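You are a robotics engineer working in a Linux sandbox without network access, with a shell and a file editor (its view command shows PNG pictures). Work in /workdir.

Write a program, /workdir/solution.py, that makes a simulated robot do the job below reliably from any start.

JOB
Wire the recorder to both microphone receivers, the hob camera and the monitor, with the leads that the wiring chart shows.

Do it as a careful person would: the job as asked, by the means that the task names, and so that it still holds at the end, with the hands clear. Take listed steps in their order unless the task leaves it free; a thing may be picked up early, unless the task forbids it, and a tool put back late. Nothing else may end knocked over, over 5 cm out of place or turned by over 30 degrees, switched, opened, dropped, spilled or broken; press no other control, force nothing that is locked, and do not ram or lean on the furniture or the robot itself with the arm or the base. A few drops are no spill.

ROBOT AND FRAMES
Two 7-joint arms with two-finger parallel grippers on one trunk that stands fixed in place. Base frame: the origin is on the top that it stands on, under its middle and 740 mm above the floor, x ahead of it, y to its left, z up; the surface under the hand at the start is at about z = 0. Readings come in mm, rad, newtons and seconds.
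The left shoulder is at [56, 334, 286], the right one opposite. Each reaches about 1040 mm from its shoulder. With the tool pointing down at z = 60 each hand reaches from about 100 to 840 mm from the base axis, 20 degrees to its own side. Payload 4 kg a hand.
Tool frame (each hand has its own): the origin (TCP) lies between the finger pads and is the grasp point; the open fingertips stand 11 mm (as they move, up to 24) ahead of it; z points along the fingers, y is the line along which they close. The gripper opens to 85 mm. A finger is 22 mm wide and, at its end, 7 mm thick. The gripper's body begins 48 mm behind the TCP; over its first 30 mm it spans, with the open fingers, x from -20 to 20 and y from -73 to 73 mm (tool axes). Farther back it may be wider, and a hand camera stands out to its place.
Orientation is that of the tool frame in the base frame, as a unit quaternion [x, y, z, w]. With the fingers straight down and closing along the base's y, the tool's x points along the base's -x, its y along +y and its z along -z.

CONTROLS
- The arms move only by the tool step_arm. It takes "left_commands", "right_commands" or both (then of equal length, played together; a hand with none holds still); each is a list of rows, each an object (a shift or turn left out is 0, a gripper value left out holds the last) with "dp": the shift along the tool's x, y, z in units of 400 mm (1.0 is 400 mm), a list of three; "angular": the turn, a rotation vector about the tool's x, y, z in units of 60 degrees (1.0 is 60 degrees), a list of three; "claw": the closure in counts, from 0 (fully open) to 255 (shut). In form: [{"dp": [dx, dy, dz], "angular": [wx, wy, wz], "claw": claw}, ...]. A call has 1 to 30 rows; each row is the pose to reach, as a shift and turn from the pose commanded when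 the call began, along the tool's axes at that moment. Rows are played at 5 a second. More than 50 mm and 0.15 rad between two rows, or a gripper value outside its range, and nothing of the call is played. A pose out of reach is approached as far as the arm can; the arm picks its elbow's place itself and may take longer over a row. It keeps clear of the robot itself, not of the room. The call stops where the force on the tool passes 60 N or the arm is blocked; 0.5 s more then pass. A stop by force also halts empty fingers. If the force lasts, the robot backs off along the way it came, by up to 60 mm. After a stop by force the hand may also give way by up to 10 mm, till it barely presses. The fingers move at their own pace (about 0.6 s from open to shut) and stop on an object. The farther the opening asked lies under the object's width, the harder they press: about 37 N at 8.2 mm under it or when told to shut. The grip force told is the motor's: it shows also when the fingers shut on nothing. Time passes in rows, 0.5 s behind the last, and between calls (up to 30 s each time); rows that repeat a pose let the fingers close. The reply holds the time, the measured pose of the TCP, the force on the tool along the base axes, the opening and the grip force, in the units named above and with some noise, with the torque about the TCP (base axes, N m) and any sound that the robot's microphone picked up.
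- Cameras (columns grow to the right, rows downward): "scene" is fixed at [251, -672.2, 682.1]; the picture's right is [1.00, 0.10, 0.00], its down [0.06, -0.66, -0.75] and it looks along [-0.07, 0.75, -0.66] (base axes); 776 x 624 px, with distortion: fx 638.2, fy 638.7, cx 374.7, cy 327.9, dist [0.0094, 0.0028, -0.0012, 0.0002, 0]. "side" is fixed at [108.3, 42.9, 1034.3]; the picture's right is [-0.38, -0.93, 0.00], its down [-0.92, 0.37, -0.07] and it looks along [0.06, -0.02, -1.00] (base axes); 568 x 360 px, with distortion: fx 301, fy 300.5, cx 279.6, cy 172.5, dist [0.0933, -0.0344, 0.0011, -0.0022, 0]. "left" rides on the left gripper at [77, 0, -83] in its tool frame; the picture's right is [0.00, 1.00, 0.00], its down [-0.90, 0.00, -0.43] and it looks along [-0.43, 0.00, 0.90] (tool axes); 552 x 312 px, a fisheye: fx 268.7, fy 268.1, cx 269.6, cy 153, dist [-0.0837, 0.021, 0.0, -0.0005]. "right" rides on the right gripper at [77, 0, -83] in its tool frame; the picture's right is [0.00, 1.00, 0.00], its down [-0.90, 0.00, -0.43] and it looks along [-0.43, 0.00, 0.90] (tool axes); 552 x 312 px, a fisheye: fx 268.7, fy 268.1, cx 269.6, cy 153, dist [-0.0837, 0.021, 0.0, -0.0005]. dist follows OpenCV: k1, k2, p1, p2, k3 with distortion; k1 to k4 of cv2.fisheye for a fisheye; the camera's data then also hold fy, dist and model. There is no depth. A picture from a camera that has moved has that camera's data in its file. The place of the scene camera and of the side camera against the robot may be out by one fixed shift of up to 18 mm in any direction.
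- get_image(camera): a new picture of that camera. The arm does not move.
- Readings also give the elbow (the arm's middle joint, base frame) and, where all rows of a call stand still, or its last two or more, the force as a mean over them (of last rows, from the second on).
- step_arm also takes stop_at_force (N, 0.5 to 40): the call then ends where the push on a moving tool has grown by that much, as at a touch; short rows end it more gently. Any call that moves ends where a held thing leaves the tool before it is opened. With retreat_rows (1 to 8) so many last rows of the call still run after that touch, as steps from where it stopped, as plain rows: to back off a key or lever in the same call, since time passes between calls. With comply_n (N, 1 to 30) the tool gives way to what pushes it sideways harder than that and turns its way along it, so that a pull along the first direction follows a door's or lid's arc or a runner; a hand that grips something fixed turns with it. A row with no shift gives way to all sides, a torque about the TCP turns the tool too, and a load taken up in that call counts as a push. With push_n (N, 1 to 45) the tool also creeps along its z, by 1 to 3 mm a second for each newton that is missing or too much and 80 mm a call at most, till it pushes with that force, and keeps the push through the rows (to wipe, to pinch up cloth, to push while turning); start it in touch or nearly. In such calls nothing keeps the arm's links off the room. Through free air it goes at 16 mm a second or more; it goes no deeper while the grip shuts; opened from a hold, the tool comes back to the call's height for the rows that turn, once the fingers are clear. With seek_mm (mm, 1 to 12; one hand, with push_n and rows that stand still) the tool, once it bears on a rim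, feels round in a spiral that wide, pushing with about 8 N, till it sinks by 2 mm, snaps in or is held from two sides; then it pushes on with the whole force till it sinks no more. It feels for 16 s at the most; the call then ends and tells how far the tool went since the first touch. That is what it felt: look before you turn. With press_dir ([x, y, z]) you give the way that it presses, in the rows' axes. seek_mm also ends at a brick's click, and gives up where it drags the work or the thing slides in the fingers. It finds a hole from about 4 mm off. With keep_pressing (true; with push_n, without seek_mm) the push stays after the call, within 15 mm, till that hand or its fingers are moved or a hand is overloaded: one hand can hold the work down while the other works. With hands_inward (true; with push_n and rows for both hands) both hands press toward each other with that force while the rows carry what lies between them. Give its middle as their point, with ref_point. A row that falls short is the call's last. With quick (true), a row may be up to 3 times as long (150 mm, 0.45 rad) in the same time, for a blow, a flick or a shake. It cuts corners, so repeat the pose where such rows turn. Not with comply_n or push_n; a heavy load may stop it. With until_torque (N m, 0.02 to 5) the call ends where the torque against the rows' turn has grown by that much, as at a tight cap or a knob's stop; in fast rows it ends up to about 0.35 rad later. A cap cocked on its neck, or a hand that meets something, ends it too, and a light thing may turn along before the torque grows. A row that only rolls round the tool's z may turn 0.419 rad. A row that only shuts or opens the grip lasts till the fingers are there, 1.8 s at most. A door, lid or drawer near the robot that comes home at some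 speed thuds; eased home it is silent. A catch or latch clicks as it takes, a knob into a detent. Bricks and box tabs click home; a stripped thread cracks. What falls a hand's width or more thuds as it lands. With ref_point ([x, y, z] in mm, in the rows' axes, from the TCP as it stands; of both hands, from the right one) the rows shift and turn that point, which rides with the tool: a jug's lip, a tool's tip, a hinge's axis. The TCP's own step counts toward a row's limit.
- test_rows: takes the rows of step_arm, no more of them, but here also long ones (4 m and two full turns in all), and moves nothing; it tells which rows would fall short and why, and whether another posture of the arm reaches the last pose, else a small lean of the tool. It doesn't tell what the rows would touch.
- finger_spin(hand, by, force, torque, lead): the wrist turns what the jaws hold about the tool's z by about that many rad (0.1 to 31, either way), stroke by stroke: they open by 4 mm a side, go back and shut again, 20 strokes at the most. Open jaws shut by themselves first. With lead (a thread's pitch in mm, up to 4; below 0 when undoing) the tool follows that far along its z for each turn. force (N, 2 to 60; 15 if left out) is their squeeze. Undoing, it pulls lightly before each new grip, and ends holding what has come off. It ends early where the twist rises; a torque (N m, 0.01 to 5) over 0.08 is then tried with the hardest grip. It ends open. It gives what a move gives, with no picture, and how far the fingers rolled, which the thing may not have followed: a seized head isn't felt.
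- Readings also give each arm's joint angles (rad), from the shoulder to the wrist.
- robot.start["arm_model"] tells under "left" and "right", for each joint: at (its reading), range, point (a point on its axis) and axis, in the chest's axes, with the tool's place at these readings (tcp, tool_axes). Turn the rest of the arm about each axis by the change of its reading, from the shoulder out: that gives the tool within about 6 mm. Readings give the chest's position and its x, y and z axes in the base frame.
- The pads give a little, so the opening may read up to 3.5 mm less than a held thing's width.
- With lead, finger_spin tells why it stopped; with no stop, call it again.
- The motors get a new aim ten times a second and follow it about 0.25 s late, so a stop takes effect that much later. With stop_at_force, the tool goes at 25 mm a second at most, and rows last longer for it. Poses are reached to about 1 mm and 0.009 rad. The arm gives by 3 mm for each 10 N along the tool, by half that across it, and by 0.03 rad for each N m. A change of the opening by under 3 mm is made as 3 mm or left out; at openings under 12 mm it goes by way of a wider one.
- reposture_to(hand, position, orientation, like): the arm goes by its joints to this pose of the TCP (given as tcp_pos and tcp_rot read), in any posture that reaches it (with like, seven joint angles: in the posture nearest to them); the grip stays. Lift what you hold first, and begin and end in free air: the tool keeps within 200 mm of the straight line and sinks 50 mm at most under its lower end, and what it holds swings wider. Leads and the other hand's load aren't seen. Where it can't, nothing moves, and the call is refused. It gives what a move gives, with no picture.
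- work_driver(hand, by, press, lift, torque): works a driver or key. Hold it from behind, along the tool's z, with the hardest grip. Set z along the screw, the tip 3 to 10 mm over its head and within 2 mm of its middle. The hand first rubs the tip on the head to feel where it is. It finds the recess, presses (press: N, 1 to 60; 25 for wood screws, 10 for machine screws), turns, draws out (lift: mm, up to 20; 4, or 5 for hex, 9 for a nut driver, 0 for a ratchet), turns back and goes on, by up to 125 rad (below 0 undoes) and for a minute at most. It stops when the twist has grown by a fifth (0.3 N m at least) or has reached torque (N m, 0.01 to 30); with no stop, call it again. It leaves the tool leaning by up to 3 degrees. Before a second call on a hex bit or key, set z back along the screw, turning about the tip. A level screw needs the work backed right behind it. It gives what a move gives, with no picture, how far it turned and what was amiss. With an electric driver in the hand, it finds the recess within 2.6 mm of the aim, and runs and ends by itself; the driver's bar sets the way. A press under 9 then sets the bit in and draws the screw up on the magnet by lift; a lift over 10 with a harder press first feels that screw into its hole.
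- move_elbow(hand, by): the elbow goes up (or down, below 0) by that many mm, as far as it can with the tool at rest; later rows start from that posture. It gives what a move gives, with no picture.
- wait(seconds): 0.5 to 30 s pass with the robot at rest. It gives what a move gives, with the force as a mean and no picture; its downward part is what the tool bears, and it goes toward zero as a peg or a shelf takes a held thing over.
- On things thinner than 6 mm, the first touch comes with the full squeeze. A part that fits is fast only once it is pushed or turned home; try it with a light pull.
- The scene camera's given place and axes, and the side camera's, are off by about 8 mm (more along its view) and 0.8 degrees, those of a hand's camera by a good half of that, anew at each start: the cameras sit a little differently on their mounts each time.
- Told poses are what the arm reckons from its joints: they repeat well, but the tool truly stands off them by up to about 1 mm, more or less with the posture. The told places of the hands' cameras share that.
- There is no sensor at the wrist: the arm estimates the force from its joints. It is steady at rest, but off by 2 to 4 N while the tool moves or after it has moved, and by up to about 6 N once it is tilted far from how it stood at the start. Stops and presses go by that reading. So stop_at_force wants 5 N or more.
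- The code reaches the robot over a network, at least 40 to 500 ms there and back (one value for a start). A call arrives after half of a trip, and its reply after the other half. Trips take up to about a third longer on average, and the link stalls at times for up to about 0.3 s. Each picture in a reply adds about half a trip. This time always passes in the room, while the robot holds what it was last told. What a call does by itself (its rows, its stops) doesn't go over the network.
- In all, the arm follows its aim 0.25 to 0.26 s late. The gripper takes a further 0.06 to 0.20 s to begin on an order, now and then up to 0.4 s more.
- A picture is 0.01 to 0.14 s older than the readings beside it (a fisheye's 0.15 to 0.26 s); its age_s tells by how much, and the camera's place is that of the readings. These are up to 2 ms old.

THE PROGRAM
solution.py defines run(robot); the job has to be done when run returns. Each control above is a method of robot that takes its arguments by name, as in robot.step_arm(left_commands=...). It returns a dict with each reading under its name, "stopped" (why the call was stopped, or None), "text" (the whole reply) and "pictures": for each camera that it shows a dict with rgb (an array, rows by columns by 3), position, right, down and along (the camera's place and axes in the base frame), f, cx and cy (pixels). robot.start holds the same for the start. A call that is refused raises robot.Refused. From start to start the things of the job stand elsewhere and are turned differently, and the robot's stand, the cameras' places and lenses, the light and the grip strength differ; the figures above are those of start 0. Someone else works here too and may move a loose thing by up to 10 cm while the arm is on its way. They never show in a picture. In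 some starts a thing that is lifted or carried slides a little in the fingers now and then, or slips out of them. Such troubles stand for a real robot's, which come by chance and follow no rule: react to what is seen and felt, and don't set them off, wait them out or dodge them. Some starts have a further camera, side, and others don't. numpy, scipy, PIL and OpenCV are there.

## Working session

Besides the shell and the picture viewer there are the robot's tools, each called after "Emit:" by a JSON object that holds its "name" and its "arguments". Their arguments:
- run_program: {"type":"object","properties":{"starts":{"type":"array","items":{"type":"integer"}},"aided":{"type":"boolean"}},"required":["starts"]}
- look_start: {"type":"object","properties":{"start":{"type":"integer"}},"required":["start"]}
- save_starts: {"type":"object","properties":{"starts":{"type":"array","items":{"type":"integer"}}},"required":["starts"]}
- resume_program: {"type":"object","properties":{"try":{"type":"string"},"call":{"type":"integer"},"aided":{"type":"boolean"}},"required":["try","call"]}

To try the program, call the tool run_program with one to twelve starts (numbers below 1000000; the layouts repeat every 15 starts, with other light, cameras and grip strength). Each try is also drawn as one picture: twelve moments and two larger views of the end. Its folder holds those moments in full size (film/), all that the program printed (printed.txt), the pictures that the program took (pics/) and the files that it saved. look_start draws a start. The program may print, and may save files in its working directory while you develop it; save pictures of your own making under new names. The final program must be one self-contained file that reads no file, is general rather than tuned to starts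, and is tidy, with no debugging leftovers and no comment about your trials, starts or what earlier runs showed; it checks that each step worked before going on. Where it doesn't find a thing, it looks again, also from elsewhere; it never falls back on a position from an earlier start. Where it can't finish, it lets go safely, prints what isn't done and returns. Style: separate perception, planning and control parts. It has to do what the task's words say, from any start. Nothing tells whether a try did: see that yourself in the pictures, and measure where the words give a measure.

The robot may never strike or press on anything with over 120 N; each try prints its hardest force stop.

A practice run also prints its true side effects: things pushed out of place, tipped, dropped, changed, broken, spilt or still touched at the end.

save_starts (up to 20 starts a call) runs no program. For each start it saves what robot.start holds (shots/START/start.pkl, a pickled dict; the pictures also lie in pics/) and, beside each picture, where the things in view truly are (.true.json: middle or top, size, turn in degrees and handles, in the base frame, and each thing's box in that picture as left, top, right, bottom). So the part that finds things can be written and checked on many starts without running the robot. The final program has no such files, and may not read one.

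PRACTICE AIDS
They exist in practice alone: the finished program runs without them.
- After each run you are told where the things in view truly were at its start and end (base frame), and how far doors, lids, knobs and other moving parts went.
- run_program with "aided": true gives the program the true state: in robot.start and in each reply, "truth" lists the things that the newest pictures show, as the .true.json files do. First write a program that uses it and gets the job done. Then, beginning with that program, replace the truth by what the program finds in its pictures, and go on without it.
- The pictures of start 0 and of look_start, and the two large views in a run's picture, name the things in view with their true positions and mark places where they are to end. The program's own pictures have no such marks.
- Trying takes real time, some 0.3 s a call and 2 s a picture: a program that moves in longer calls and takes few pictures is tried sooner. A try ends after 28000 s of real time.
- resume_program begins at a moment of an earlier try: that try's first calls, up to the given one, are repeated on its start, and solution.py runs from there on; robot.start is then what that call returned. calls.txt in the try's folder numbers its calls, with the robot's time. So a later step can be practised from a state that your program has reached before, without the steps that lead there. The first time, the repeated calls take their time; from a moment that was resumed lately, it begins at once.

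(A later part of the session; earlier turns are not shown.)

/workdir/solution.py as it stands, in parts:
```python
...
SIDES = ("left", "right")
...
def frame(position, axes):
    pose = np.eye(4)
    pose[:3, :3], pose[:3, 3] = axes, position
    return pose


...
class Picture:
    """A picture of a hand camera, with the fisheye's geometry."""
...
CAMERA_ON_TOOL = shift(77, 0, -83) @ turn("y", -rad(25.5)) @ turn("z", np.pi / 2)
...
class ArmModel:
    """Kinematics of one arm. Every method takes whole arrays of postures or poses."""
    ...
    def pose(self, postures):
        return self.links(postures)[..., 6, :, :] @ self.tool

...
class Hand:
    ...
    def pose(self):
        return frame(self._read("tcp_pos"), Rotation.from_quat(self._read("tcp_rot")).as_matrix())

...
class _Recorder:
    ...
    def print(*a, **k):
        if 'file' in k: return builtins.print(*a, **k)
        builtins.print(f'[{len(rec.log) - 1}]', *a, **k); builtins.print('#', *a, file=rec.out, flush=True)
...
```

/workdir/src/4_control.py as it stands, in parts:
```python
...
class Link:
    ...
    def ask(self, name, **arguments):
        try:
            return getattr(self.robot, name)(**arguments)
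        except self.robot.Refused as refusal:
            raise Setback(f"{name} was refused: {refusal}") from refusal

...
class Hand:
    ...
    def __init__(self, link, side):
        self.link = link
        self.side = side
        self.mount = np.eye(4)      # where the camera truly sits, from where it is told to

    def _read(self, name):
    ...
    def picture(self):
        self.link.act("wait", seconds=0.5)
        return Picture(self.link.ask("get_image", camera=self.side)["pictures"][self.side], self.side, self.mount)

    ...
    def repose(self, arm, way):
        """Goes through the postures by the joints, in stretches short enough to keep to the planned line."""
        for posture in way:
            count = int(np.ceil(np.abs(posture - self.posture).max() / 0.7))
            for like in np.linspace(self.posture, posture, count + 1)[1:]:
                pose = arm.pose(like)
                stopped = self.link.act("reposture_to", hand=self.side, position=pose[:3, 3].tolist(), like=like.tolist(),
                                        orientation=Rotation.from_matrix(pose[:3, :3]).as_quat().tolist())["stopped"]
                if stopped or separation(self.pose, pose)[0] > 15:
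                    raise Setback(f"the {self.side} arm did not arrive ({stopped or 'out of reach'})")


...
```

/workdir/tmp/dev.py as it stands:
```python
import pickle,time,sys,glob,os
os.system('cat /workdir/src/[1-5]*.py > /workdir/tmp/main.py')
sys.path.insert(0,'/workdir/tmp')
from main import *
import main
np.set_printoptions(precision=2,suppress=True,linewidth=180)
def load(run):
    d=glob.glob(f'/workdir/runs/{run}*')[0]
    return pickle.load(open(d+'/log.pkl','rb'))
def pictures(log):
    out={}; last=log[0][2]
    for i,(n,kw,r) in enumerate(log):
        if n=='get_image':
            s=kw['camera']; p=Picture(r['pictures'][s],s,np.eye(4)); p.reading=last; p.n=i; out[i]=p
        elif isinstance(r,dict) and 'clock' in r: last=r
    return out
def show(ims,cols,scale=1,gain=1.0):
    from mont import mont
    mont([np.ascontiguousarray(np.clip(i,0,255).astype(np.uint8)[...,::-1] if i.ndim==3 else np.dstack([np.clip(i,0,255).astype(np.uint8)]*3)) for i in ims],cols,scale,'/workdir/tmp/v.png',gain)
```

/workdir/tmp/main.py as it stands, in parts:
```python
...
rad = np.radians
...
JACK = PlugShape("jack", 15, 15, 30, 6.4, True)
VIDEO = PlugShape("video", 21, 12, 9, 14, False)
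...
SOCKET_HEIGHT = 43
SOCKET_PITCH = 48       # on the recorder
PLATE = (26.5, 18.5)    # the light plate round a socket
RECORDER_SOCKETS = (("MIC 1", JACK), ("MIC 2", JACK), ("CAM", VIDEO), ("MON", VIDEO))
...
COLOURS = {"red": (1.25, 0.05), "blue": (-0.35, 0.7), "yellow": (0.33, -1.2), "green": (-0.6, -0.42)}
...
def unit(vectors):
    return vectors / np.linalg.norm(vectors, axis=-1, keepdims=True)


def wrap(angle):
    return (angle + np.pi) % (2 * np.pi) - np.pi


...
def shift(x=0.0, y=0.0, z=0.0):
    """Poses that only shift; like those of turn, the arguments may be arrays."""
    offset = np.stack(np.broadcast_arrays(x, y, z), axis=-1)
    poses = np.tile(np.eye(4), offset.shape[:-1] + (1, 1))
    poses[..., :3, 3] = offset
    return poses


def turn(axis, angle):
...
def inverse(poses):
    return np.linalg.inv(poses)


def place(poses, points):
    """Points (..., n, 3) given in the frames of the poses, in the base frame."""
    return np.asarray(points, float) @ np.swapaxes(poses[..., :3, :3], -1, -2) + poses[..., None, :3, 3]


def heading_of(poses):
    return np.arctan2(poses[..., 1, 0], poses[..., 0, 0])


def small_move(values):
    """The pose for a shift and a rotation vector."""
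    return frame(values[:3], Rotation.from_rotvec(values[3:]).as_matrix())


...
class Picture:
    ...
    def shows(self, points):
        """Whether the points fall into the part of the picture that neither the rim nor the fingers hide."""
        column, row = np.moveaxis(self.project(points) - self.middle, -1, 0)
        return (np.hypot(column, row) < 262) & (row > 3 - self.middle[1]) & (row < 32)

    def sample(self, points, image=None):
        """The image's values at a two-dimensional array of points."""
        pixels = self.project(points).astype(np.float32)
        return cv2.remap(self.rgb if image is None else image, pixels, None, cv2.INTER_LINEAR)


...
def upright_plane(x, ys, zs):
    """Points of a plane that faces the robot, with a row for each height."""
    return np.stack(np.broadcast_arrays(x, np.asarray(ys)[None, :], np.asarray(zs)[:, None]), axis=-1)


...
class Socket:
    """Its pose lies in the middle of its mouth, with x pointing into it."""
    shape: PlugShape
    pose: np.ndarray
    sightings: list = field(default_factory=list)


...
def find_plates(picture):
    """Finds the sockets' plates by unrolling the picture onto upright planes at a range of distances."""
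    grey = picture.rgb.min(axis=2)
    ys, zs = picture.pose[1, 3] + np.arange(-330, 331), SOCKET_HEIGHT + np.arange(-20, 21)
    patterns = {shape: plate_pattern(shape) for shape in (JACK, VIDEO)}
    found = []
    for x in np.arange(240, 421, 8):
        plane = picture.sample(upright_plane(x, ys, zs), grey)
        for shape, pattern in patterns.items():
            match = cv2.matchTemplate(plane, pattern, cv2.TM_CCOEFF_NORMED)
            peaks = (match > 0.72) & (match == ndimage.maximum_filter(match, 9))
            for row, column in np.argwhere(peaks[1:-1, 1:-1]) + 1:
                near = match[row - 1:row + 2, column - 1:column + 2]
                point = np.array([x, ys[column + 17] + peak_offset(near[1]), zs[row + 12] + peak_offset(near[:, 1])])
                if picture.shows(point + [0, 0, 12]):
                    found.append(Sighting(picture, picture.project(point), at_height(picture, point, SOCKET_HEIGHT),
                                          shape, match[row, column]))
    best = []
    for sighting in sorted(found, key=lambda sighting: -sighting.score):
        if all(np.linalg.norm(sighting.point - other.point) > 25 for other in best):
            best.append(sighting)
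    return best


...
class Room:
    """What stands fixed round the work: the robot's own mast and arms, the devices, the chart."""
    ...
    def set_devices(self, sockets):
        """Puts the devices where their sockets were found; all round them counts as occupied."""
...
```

```bash
cd /workdir; grep -h "stopped" runs/007_start2/printed.txt runs/008_start9/printed.txt runs/010_start4/printed.txt | sed 's/the force on the tool changed[^[]*//; s/{.*//' | cut -c1-170; grep -n "down(" runs/008_start9/solution.py runs/010_start4/solution.py | head; cat > tmp/t3.py <<'E'
from dev import *
for s in range(0,35,3):
    st=pickle.load(open(f'/workdir/shots/{s}/start.pkl','rb')); o=[]
    for side in SIDES:
        p=Picture(st['pictures'][side],side,np.eye(4)); a=ArmModel(st,side)
        T=frame(st[side+'_tcp_pos'],Rotation.from_quat(st[side+'_tcp_rot']).as_matrix())
        o.append(p.told[:3,3]-(T@CAMERA_ON_TOOL)[:3,3]); o.append(a.pose(np.array(st[side+'_joint angles']))[:3,3]-T[:3,3])
    print(s,*o)
E
cd tmp; python t3.py
```

```text
-> [ 301.91 -157.     31.91] 6 8.9 stopped in row 2 (left hand): [301.8, -156.9, 36.6] F [-2.7, 1.2, 0.1] w 0.0 31.0 
-> [237.28 214.78  21.05] 18 28.6 stopped in row 2 (right hand): [237.3, 214.9, 24.8] F [1.6, 1.4, 0.6] w 31.9 0.0 
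-> [290.   38.   61.8] 27 38.9 stopped in row 2 (right hand): [281.0, 38.6, 60.4] F [3.2, 2.4, -1.4] w 14.7 38.9 
29 48.7 stopped in row 10 (right hand): it sank and bears again, or is held from two sides; the commanded pose is now the measured one [288.6, 39.3, 62.0] F [-0.6, 0.5, -
-> [ 58.15 113.99  21.05] 6 15.2 stopped in row 2 (right hand): [57.6, 114.0, 25.4] F [-3.1, 0.4, 0.5] w 28.7 0.1 
runs/008_start9/solution.py:9:    a.move('right',[420,-400,350],down(0,0))
runs/008_start9/solution.py:10:    R=down(0,5)
runs/008_start9/solution.py:18:    a.move('left',[300,200,250],R); a.move('left',[400,400,300],down(30,0))
runs/008_start9/solution.py:20:    yaw=149+90-360;R=down(yaw,10);d=np.array([np.cos(np.radians(yaw)),np.sin(np.radians(yaw)),0])
runs/008_start9/solution.py:21:    a.move('right',[260,0,250],down(-40,10),claw=160)
runs/008_start9/solution.py:30:    R=down(0,10)
runs/010_start4/solution.py:10:    a.move('left',[400,420,370],down(0,0))
runs/010_start4/solution.py:11:    R=down(-78,10)
runs/010_start4/solution.py:12:    a.move('right',[250,0,250],down(-40,0),claw=170)
runs/010_start4/solution.py:22:    a.move('right',p1+[70,40,20],down(-50,10)); tr(a,'right')
0 [-0.27 -0.23 -1.25] [ 0.14 -0.57  0.05] [-0.8  -0.45  0.3 ] [-0.09 -0.6  -0.89]
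3 [ 0.7   0.65 -1.2 ] [0.11 0.2  0.15] [1.1 0.5 1. ] [ 0.88 -0.44  0.65]
6 [-0.5 -0.6 -1.5] [ 0.46 -0.32 -0.02] [-0.87 -0.23  0.75] [ 0.01 -0.63 -0.2 ]
9 [ 0.67 -0.35 -1.65] [ 0.57 -0.41  0.13] [ 0.77 -0.63  1.05] [-0.23 -0.28 -0.17]
12 [ 0.1   0.79 -1.4 ] [0.22 0.18 0.14] [0.67 1.15 1.15] [-0.43 -0.5  -0.09]
15 [ 0.6   0.65 -1.6 ] [ 0.05 -0.29  0.27] [1.2  0.45 0.8 ] [ 0.37 -0.45  0.43]
18 [ 0.5 -0.4 -0.7] [ 0.15 -0.3   0.4 ] [ 0.63 -0.6   0.75] [ 0.68 -0.43  0.67]
21 [ 0.7 -0.3 -1.5] [0.75 0.3  0.44] [ 0.6  -0.58  0.7 ] [-0.23  0.24  0.82]
24 [ 0.2  -0.89 -1.34] [-0.14 -0.53 -0.48] [-0.5 -1.   0.9] [ 0.09 -0.69  0.22]
27 [ 0.5  -0.61 -1.3 ] [ 0.48 -0.4   0.  ] [ 0.1 -0.8  0.6] [ 0.07 -0.26 -0.3 ]
30 [ 0.5 -0.6 -1.7] [ 0.17  0.23 -0.47] [ 0.8 -0.9  1.1] [-0.05  0.01  0.47]
33 [-0.3  -0.69 -1.5 ] [ 0.02 -0.41  0.56] [-0.63 -0.9   0.95] [0.1  0.22 0.39]
```

```bash
cd /workdir
cat > src/2_perception.py <<'E'

# ======================================================================================
# Perception: pictures, sockets and the chart
# ======================================================================================

class Camera:
    """A hand's fisheye camera. Its mount and its colour cast are refined during the survey."""

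    def __init__(self, shot, tool):
        left, _, right = np.linalg.svd(np.array([shot["right"], shot["down"], shot["along"]], float).T)
        self.told_mount = self.mount = inverse(tool) @ frame(shot["position"], left @ right)
        self.focus = np.array([shot["f"], shot.get("fy", shot["f"])], float)
        self.middle = np.array([shot["cx"], shot["cy"]], float)
        self.lens = np.array(shot["dist"][:4], float)
        self.ground = np.zeros(2)       # the chroma of the table top


class Picture:
    """A picture of a hand's camera, with the pose that the tool had."""

    def __init__(self, rgb, camera, tool):
        self.rgb = np.asarray(rgb, np.float32)
        self.camera = camera
        self.tool = tool

    @property
    def pose(self):
        return self.tool @ self.camera.mount

    @property
    def eye(self):
        return self.pose[:3, 3]

    def seen(self, points):
        return (np.asarray(points, float) - self.eye) @ self.pose[:3, :3]

    def project(self, points):
        seen = self.seen(points)
        off_axis = np.hypot(seen[..., 0], seen[..., 1]) + 1e-9
        angle = np.arctan2(off_axis, seen[..., 2])
        bent = angle * np.polyval([*self.camera.lens[::-1], 1], angle ** 2)
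        return seen[..., :2] * (bent / off_axis)[..., None] * self.camera.focus + self.camera.middle

    def shows(self, points):
        """Whether the points fall into the part of the picture that neither the rim nor the fingers hide."""
        column, row = np.moveaxis(self.project(points) - self.camera.middle, -1, 0)
        return (np.hypot(column, row) < 262) & (row > 3 - self.camera.middle[1]) & (row < 32)

    def sample(self, points, image=None):
        """The image's values at a two-dimensional array of points."""
        pixels = self.project(points).astype(np.float32)
        return cv2.remap(self.rgb if image is None else image, pixels, None, cv2.INTER_LINEAR)


def chroma(rgb):
    logs = np.log(rgb + 6)
    return np.stack([logs[..., 0] - logs[..., 1], logs[..., 2] - logs[..., 1]], axis=-1)


def tint(rgb, ground, colour):
    """How fully each pixel has the colour: 0 on the ground, about 1 on a thing of that colour."""
    full = np.array(COLOURS[colour], np.float32)
    change = chroma(rgb) - np.float32(ground)
    along, across = change @ full, np.abs(change @ np.array([-full[1], full[0]]))
    return np.clip((along - 0.8 * across) / (full @ full), 0, 1.2)


def upright_plane(x, ys, zs):
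    """Points of a plane that faces the robot, with a row for each height."""
    return np.stack(np.broadcast_arrays(x, np.asarray(ys)[None, :], np.asarray(zs)[:, None]), axis=-1)


def level_plane(xs, ys, z):
    return np.stack(np.broadcast_arrays(np.asarray(xs)[:, None], np.asarray(ys)[None, :], z), axis=-1)


@dataclass
class Sighting:
    """A socket's plate, seen in one picture along a ray of the camera's frame."""
    picture: Picture
    ray: np.ndarray
    shape: PlugShape
    score: float

    @property
    def direction(self):
        return self.picture.pose[:3, :3] @ self.ray

    @property
    def point(self):
        eye, direction = self.picture.eye, self.direction
        return eye + direction * (SOCKET_HEIGHT - eye[2]) / direction[2]

    @property
    def sharpness(self):
        """Pixels for each mm of the plate's face, roughly."""
        return self.picture.camera.focus[0] * self.direction[0] / np.linalg.norm(self.point - self.picture.eye)


@dataclass
class Socket:
    """Its pose lies in the middle of its mouth, with x pointing into it."""
    shape: PlugShape
    pose: np.ndarray
    sightings: list

    def face(self, ys, zs):
        """The device's face round the socket, from the best picture of it; zs count from the socket."""
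        picture = max(self.sightings, key=lambda sighting: sighting.sharpness).picture
        return picture.sample(place(self.pose, upright_plane(0, ys, zs)))


def plate_pattern(shape):
    z, y = np.mgrid[-12:12.01:0.25, -17:17.01:0.25]
    hole = np.hypot(y, z) < 3.9 if shape.round else (np.abs(y) < 7.7) & (np.abs(z) < 2.9)
    plate = (np.abs(y) < PLATE[0] / 2) & (np.abs(z) < PLATE[1] / 2) & ~hole
    return ndimage.gaussian_filter(plate.astype(np.float32), 4)[::4, ::4].copy()


def peak_offset(three):
    return 0.5 * (three[0] - three[2]) / min(three[0] - 2 * three[1] + three[2], -1e-6)


def find_plates(picture):
    """Finds the sockets' plates by unrolling the picture onto upright planes at a range of distances."""
    grey = picture.rgb.min(axis=2)
    ys, zs = picture.eye[1] + np.arange(-330, 331), SOCKET_HEIGHT + np.arange(-20, 21)
    patterns = {shape: plate_pattern(shape) for shape in (JACK, VIDEO)}
    found = []
    for x in np.arange(240, 421, 8):
        plane = picture.sample(upright_plane(x, ys, zs), grey)
        for shape, pattern in patterns.items():
            match = cv2.matchTemplate(plane, pattern, cv2.TM_CCOEFF_NORMED)
            peaks = (match > 0.87) & (match == ndimage.maximum_filter(match, 9))
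            for row, column in np.argwhere(peaks[1:-1, 1:-1]) + 1:
                near = match[row - 1:row + 2, column - 1:column + 2]
                point = np.array([x, ys[column + 17] + peak_offset(near[1]), zs[row + 12] + peak_offset(near[:, 1])])
                if picture.shows(point + [0, 0, 12]):
                    found.append(Sighting(picture, unit(picture.seen(point)), shape, match[row, column]))
    best = []
    for sighting in sorted(found, key=lambda sighting: -sighting.score):
        if all(np.linalg.norm(sighting.point - other.point) > 25 for other in best):
            best.append(sighting)
    return best


def group_sightings(sightings):
    """Sorts the sightings into sockets, from the robot's left to its right."""
    groups = []
    for sighting in sorted(sightings, key=lambda sighting: abs(sighting.direction[1])):
        apart = [abs(sighting.point[1] - group[0].point[1]) for group in groups]
        if min(apart, default=np.inf) > 36:
            groups.append([sighting])
        elif min(apart) < 15:
            groups[int(np.argmin(apart))].append(sighting)
    return sorted(groups, key=lambda group: -group[0].point[1])


def adjust_bundle(groups):
    """Finds the sockets' places and the cameras' mounts that best explain all sightings together."""
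    sightings = [sighting for group in groups for sighting in group]
    pictures = list(dict.fromkeys(sighting.picture for sighting in sightings))
    cameras = list(dict.fromkeys(picture.camera for picture in pictures))
    of_socket = np.repeat(np.arange(len(groups)), [len(group) for group in groups])
    of_picture = [pictures.index(sighting.picture) for sighting in sightings]
    of_camera = [cameras.index(picture.camera) for picture in pictures]
    tools, rays = np.array([picture.tool for picture in pictures]), np.array([sighting.ray for sighting in sightings])
    first_places = np.array([group[0].point[:2] for group in groups])
    ends = np.cumsum([6 * len(cameras), 3 * len(pictures), 2 * len(groups)])

    def unpack(values):
        errors, sags, moves = np.split(values, ends[:2])
        mounts = [camera.told_mount @ small_move(error * [5, 5, 5, 0.008, 0.008, 0.008])
                  for camera, error in zip(cameras, errors.reshape(-1, 6))]
        return np.array(mounts), 0.4 * sags.reshape(-1, 3), first_places + moves.reshape(-1, 2)

    def row_line(places):
        return np.polyfit(places[:, 1], places[:, 0], 1) if len(places) > 1 else np.array([0, places[0, 0]])

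    def misfit(values):
        mounts, sags, places = unpack(values)
        views = inverse(shift(*sags.T) @ tools @ mounts[of_camera])[of_picture]
        points = np.column_stack([places, np.full(len(places), SOCKET_HEIGHT)])[of_socket]
        off_ray = (unit(place(views, points[:, None])[:, 0]) - rays) / 0.001
        off_row = (places[:, 0] - np.polyval(row_line(places), places[:, 1])) / 0.5
        return np.concatenate([off_ray.ravel(), off_row, values[:ends[1]]])

    values = optimize.least_squares(misfit, np.zeros(ends[2])).x
    mounts, _, places = unpack(optimize.least_squares(misfit, values, loss="soft_l1", f_scale=2).x)
    for camera, mount in zip(cameras, mounts):
        camera.mount = mount
    heading = -np.arctan(row_line(places)[0])
    return [Socket(max(group, key=lambda sighting: sighting.sharpness).shape,
                   shift(x, y, SOCKET_HEIGHT) @ turn("z", heading), group) for (x, y), group in zip(places, groups)]


def locate_sockets(sightings):
    """The sockets from left to right; the second round groups the sightings with the mounts already corrected."""
    sockets = []
    for _ in range(2 if sightings else 0):
        sockets = adjust_bundle(group_sightings(sightings))
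    return sockets


def band_redness(socket):
    """The receivers carry a coloured name band under the socket: red for CHEF, blue for HOST."""
    band = chroma(socket.face(np.arange(-34, 35), np.arange(-37, -23)))
    return np.median(band[..., 0] - band[..., 1])


def label_width(socket):
    """How wide the lettering over the socket is: OUT on the camera, IN on the monitor."""
    ys = np.arange(-24, 25)
    label = socket.face(ys, np.arange(14, 25)).min(axis=2)
    ink = np.maximum(label - np.mean(np.percentile(label, (20, 97))), 0).sum(axis=0)
    return np.sqrt((ink * ys ** 2).sum() / ink.sum())


def name_sockets(sockets):
    """Tells which socket is which, or gives None while the row is not complete."""
    shapes = [shape for _, shape in RECORDER_SOCKETS]
    for first in range(len(sockets) - 3):
        four = sockets[first:first + 4]
        steps = -np.diff([socket.pose[1, 3] for socket in four])
        if [socket.shape for socket in four] != shapes or np.abs(steps - SOCKET_PITCH).max() > 6:
            continue
        others = sockets[:first] + sockets[first + 4:]
        receivers = sorted((socket for socket in others if socket.shape is JACK), key=band_redness)
        screens = sorted((socket for socket in others if socket.shape is VIDEO), key=label_width)
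        if len(receivers) == len(screens) == 2:
            names = [name for name, _ in RECORDER_SOCKETS] + ["HOST", "CHEF", "MONITOR", "CAMERA"]
            return dict(zip(names, four + receivers + screens))
    return None


def measure_ground(pictures, sockets):
    """Gives each camera the chroma that the table in front of the devices has in its pictures."""
    x, y, _ = np.mean([socket.pose[:3, 3] for socket in sockets.values()], axis=0)
    table = level_plane(x - np.arange(15, 160, 4), y + np.arange(-300, 301, 4), 0)
    for camera in {picture.camera for picture in pictures}:
        samples = [picture.sample(table)[picture.shows(table)] for picture in pictures if picture.camera is camera]
        camera.ground = np.median(chroma(np.concatenate(samples)), axis=0)


def read_chart(picture):
    """The colours of the chart's four bars from the top down, or None where it doesn't show them."""
    ys, zs = picture.eye[1] + np.arange(-600, 601, 2), np.arange(40, 420, 2)
    sheet = picture.sample(upright_plane(600, ys, zs))
    white = sheet.min(axis=2)
    paper = np.median(chroma(sheet[white >= np.percentile(white, 96)]), axis=0)
    bars = []
    for colour in COLOURS:
        _, _, boxes, middles = cv2.connectedComponentsWithStats(np.uint8(tint(sheet, paper, colour) > 0.35))
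        bars.append([(row, column, colour) for (_, _, width, _, area), (column, row) in zip(boxes[1:], middles[1:])
                     if 35 < width < 120 and 2 < area / width < 14])
    for four in itertools.product(*bars):
        rows, columns, colours = zip(*sorted(four, reverse=True))
        if np.ptp(columns) < 25 and np.ptp(np.diff(rows)) < 8 and np.ptp(rows) > 40:
            return colours
    return None

E
python - <<'E'
s=open('/workdir/src/4_control.py').read()
s=s.replace('''        self.mount = np.eye(4)      # where the camera truly sits, from where it is told to
''','''        self.camera = Camera(link.reading["pictures"][side], self.pose)
''')
s=s.replace('''Picture(self.link.ask("get_image", camera=self.side)["pictures"][self.side], self.side, self.mount)''','''Picture(self.link.ask("get_image", camera=self.side)["pictures"][self.side]["rgb"], self.camera, self.pose)''')
open('/workdir/src/4_control.py','w').write(s)
s=open('/workdir/tmp/dev.py').read()
a=s.index('def pictures'); b=s.index('def show')
s=s[:a]+'''def tool(r,s): return frame(r[s+'_tcp_pos'],Rotation.from_quat(r[s+'_tcp_rot']).as_matrix())
def pictures(log):
    out={}; last=log[0][2]; cams={s:Camera(last['pictures'][s],tool(last,s)) for s in SIDES}
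    for i,(n,kw,r) in enumerate(log):
        if n=='get_image':
            s=kw['camera']; p=Picture(r['pictures'][s]['rgb'],cams[s],tool(last,s)); p.reading=last; p.n=i; p.side=s; out[i]=p
        elif isinstance(r,dict) and 'clock' in r: last=r
    return out
def truth(start):
    import json
    T={}
    for f in glob.glob(f'/workdir/shots/{start%15}/pics/*.true.json'):
        for t in json.load(open(f))['things']:
            if 'plug' in t['name']:
                h=rad(t['yaw']+90); back=10 if 'jack' in t['name'] else -0.5
                T[(t['name'].split()[0],t['centre'][0]-back*np.cos(h),t['centre'][1]-back*np.sin(h))]=wrap(h)
    return [(*k,v) for k,v in T.items()]
'''+s[b:]
open('/workdir/tmp/dev.py','w').write(s)
E
cat > tmp/t2.py <<'E'
from dev import *
for st in [2,4,6,10,12,14]:
    P=list(pictures(load(f'013_start{st}')).values())
    t=time.time(); S=[s for p in P for s in find_plates(p)]
    K=locate_sockets(S); N=name_sockets(K)
    print(st,round(time.time()-t,1),len(S),sum(len(k.sightings) for k in K),' '.join(f"{n}({k.pose[0,3]:.1f},{k.pose[1,3]:.1f})" for n,k in N.items()),np.degrees(heading_of(K[0].pose)).round(2))
    res=[np.linalg.norm(unit(s.picture.seen(k.pose[:3,3]))-s.ray)*268 for k in K for s in k.sightings]
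    measure_ground(P,N)
    print('   res',np.percentile(res,[50,90,100]),[round(band_redness(N[n]),2) for n in('CHEF','HOST')],[round(label_width(N[n]),1) for n in('CAMERA','MONITOR')],[(inverse(c.told_mount)@c.mount)[:3,3].round(1) for c in (P[0].camera,P[-1].camera)],P[0].camera.ground,P[-1].camera.ground,[read_chart(p) for p in P[:3]])
E
cd tmp; python t2.py | sed 's/np.float[0-9]*//g; s/array//g'
```

```text
2 1.1 47 47 MIC 1(319.5,86.7) MIC 2(319.5,38.7) CAM(319.4,-9.3) MON(319.4,-57.2) HOST(319.6,345.4) CHEF(319.5,224.9) MONITOR(319.4,-185.1) CAMERA(319.4,-309.7) -0.02
   res [0.19 0.35 0.41] [(0.76), (-0.08)] [(9.5), (4.4)] [([-1.3, -0.7,  4.2]), ([-4.1, -2.4,  1.1])] [-0.07 -0.18] [-0.08 -0.17] [None, ('red', 'blue', 'yellow', 'green'), None]
4 1.0 48 48 MIC 1(319.6,86.4) MIC 2(319.4,38.5) CAM(319.3,-9.3) MON(319.3,-57.1) HOST(320.4,344.4) CHEF(320.0,224.2) MONITOR(319.0,-184.6) CAMERA(318.7,-308.9) -0.14
   res [0.3  0.45 0.51] [(0.69), (-0.59)] [(8.8), (4.3)] [([ 3.2, -1.2, -6.1]), ([-1.7, -0.1,  0.1])] [-0.13 -0.11] [-0.11 -0.14] [None, ('red', 'blue', 'yellow', 'green'), None]
6 1.1 54 54 MIC 1(319.7,387.0) MIC 2(319.6,338.9) CAM(319.5,290.9) MON(319.3,242.8) HOST(320.0,645.4) CHEF(319.8,525.2) MONITOR(319.3,114.9) CAMERA(319.2,-10.1) -0.07
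   res [0.21 0.39 0.47] [(0.8), (-0.51)] [(9.4), (4.4)] [([ 3.8,  5.2, -4.3]), ([4.8, 1.9, 6.1])] [-0.1  -0.15] [-0.07 -0.15] [None, ('red', 'blue', 'yellow', 'green'), None]
10 1.2 48 48 MIC 1(319.6,87.1) MIC 2(319.5,39.3) CAM(319.5,-8.7) MON(319.5,-56.6) HOST(319.8,344.9) CHEF(319.6,224.8) MONITOR(319.3,-184.4) CAMERA(319.1,-309.1) -0.05
   res [0.19 0.41 0.5 ] [(0.68), (-0.47)] [(9.2), (4.3)] [([  2.5,  -0.9, -13.4]), ([-1.1,  2.5, -0.3])] [-0.13 -0.13] [-0.13 -0.11] [None, ('red', 'blue', 'yellow', 'green'), None]
12 1.0 47 47 MIC 1(319.4,86.8) MIC 2(319.5,38.9) CAM(319.6,-9.1) MON(319.5,-57.1) HOST(319.0,344.8) CHEF(319.3,224.9) MONITOR(319.7,-184.9) CAMERA(319.8,-309.8) 0.06
   res [0.41 0.58 0.76] [(0.87), (-0.4)] [(9.3), (4.4)] [([-3.5,  6.1, -2.6]), ([-2.4, -2.6,  2.4])] [-0.07 -0.1 ] [ 0.05 -0.25] [None, ('red', 'blue', 'yellow', 'green'), None]
14 1.0 48 48 MIC 1(319.2,86.2) MIC 2(319.1,38.3) CAM(318.9,-9.6) MON(318.8,-57.5) HOST(319.8,344.7) CHEF(319.4,224.3) MONITOR(318.4,-184.8) CAMERA(318.0,-308.8) -0.15
   res [0.3  0.46 0.58] [(0.92), (-0.3)] [(9.3), (4.4)] [([ 3.8,  1.8, -0.4]), ([ 5.6,  1.5, -7. ])] [-0.05 -0.15] [-0.06 -0.14] [None, ('red', 'blue', 'yellow', 'green'), None]
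```

```bash
cd /workdir/tmp; cat >> dev.py <<'E'
def surveyed(run):
    P=list(pictures(load(run)).values())
    N=name_sockets(locate_sockets([s for p in P[:14] for s in find_plates(p)])); measure_ground(P[:14],N); return P,N
def draw(p,blocks,k=3,gain=1.6):
    im=np.clip(cv2.resize(p.rgb,None,fx=k,fy=k,interpolation=cv2.INTER_CUBIC)*gain,0,255).astype(np.uint8)
    for x,y,top,hx,hy,r,h,bot in blocks:
        if hy>500: continue
        T=shift(x,y,0)@turn('z',h); hx+=r; hy+=r
        c=np.array([[-hx,-hy],[hx,-hy],[hx,hy],[-hx,hy],[-hx,-hy]])
        L=[(np.r_[a,top],np.r_[b,top]) for a,b in zip(c,c[1:])]+[(np.r_[a,max(bot,0)],np.r_[a,top]) for a in c[[0,3]]]
        for a,b in L:
            cv2.polylines(im,[np.int32((p.project(place(T,np.linspace(a,b,10)))+.5)*k-.5)],False,(255,0,255),1)
    return im
E
cat > t2.py <<'E'
from dev import *
P,N=surveyed('013_start6'); R=Room({}); R.set_devices(N)
show([draw(P[i],R.devices)[:720] for i in (0,3)],1)
E
python t2.py
```

```text
(no output)
```

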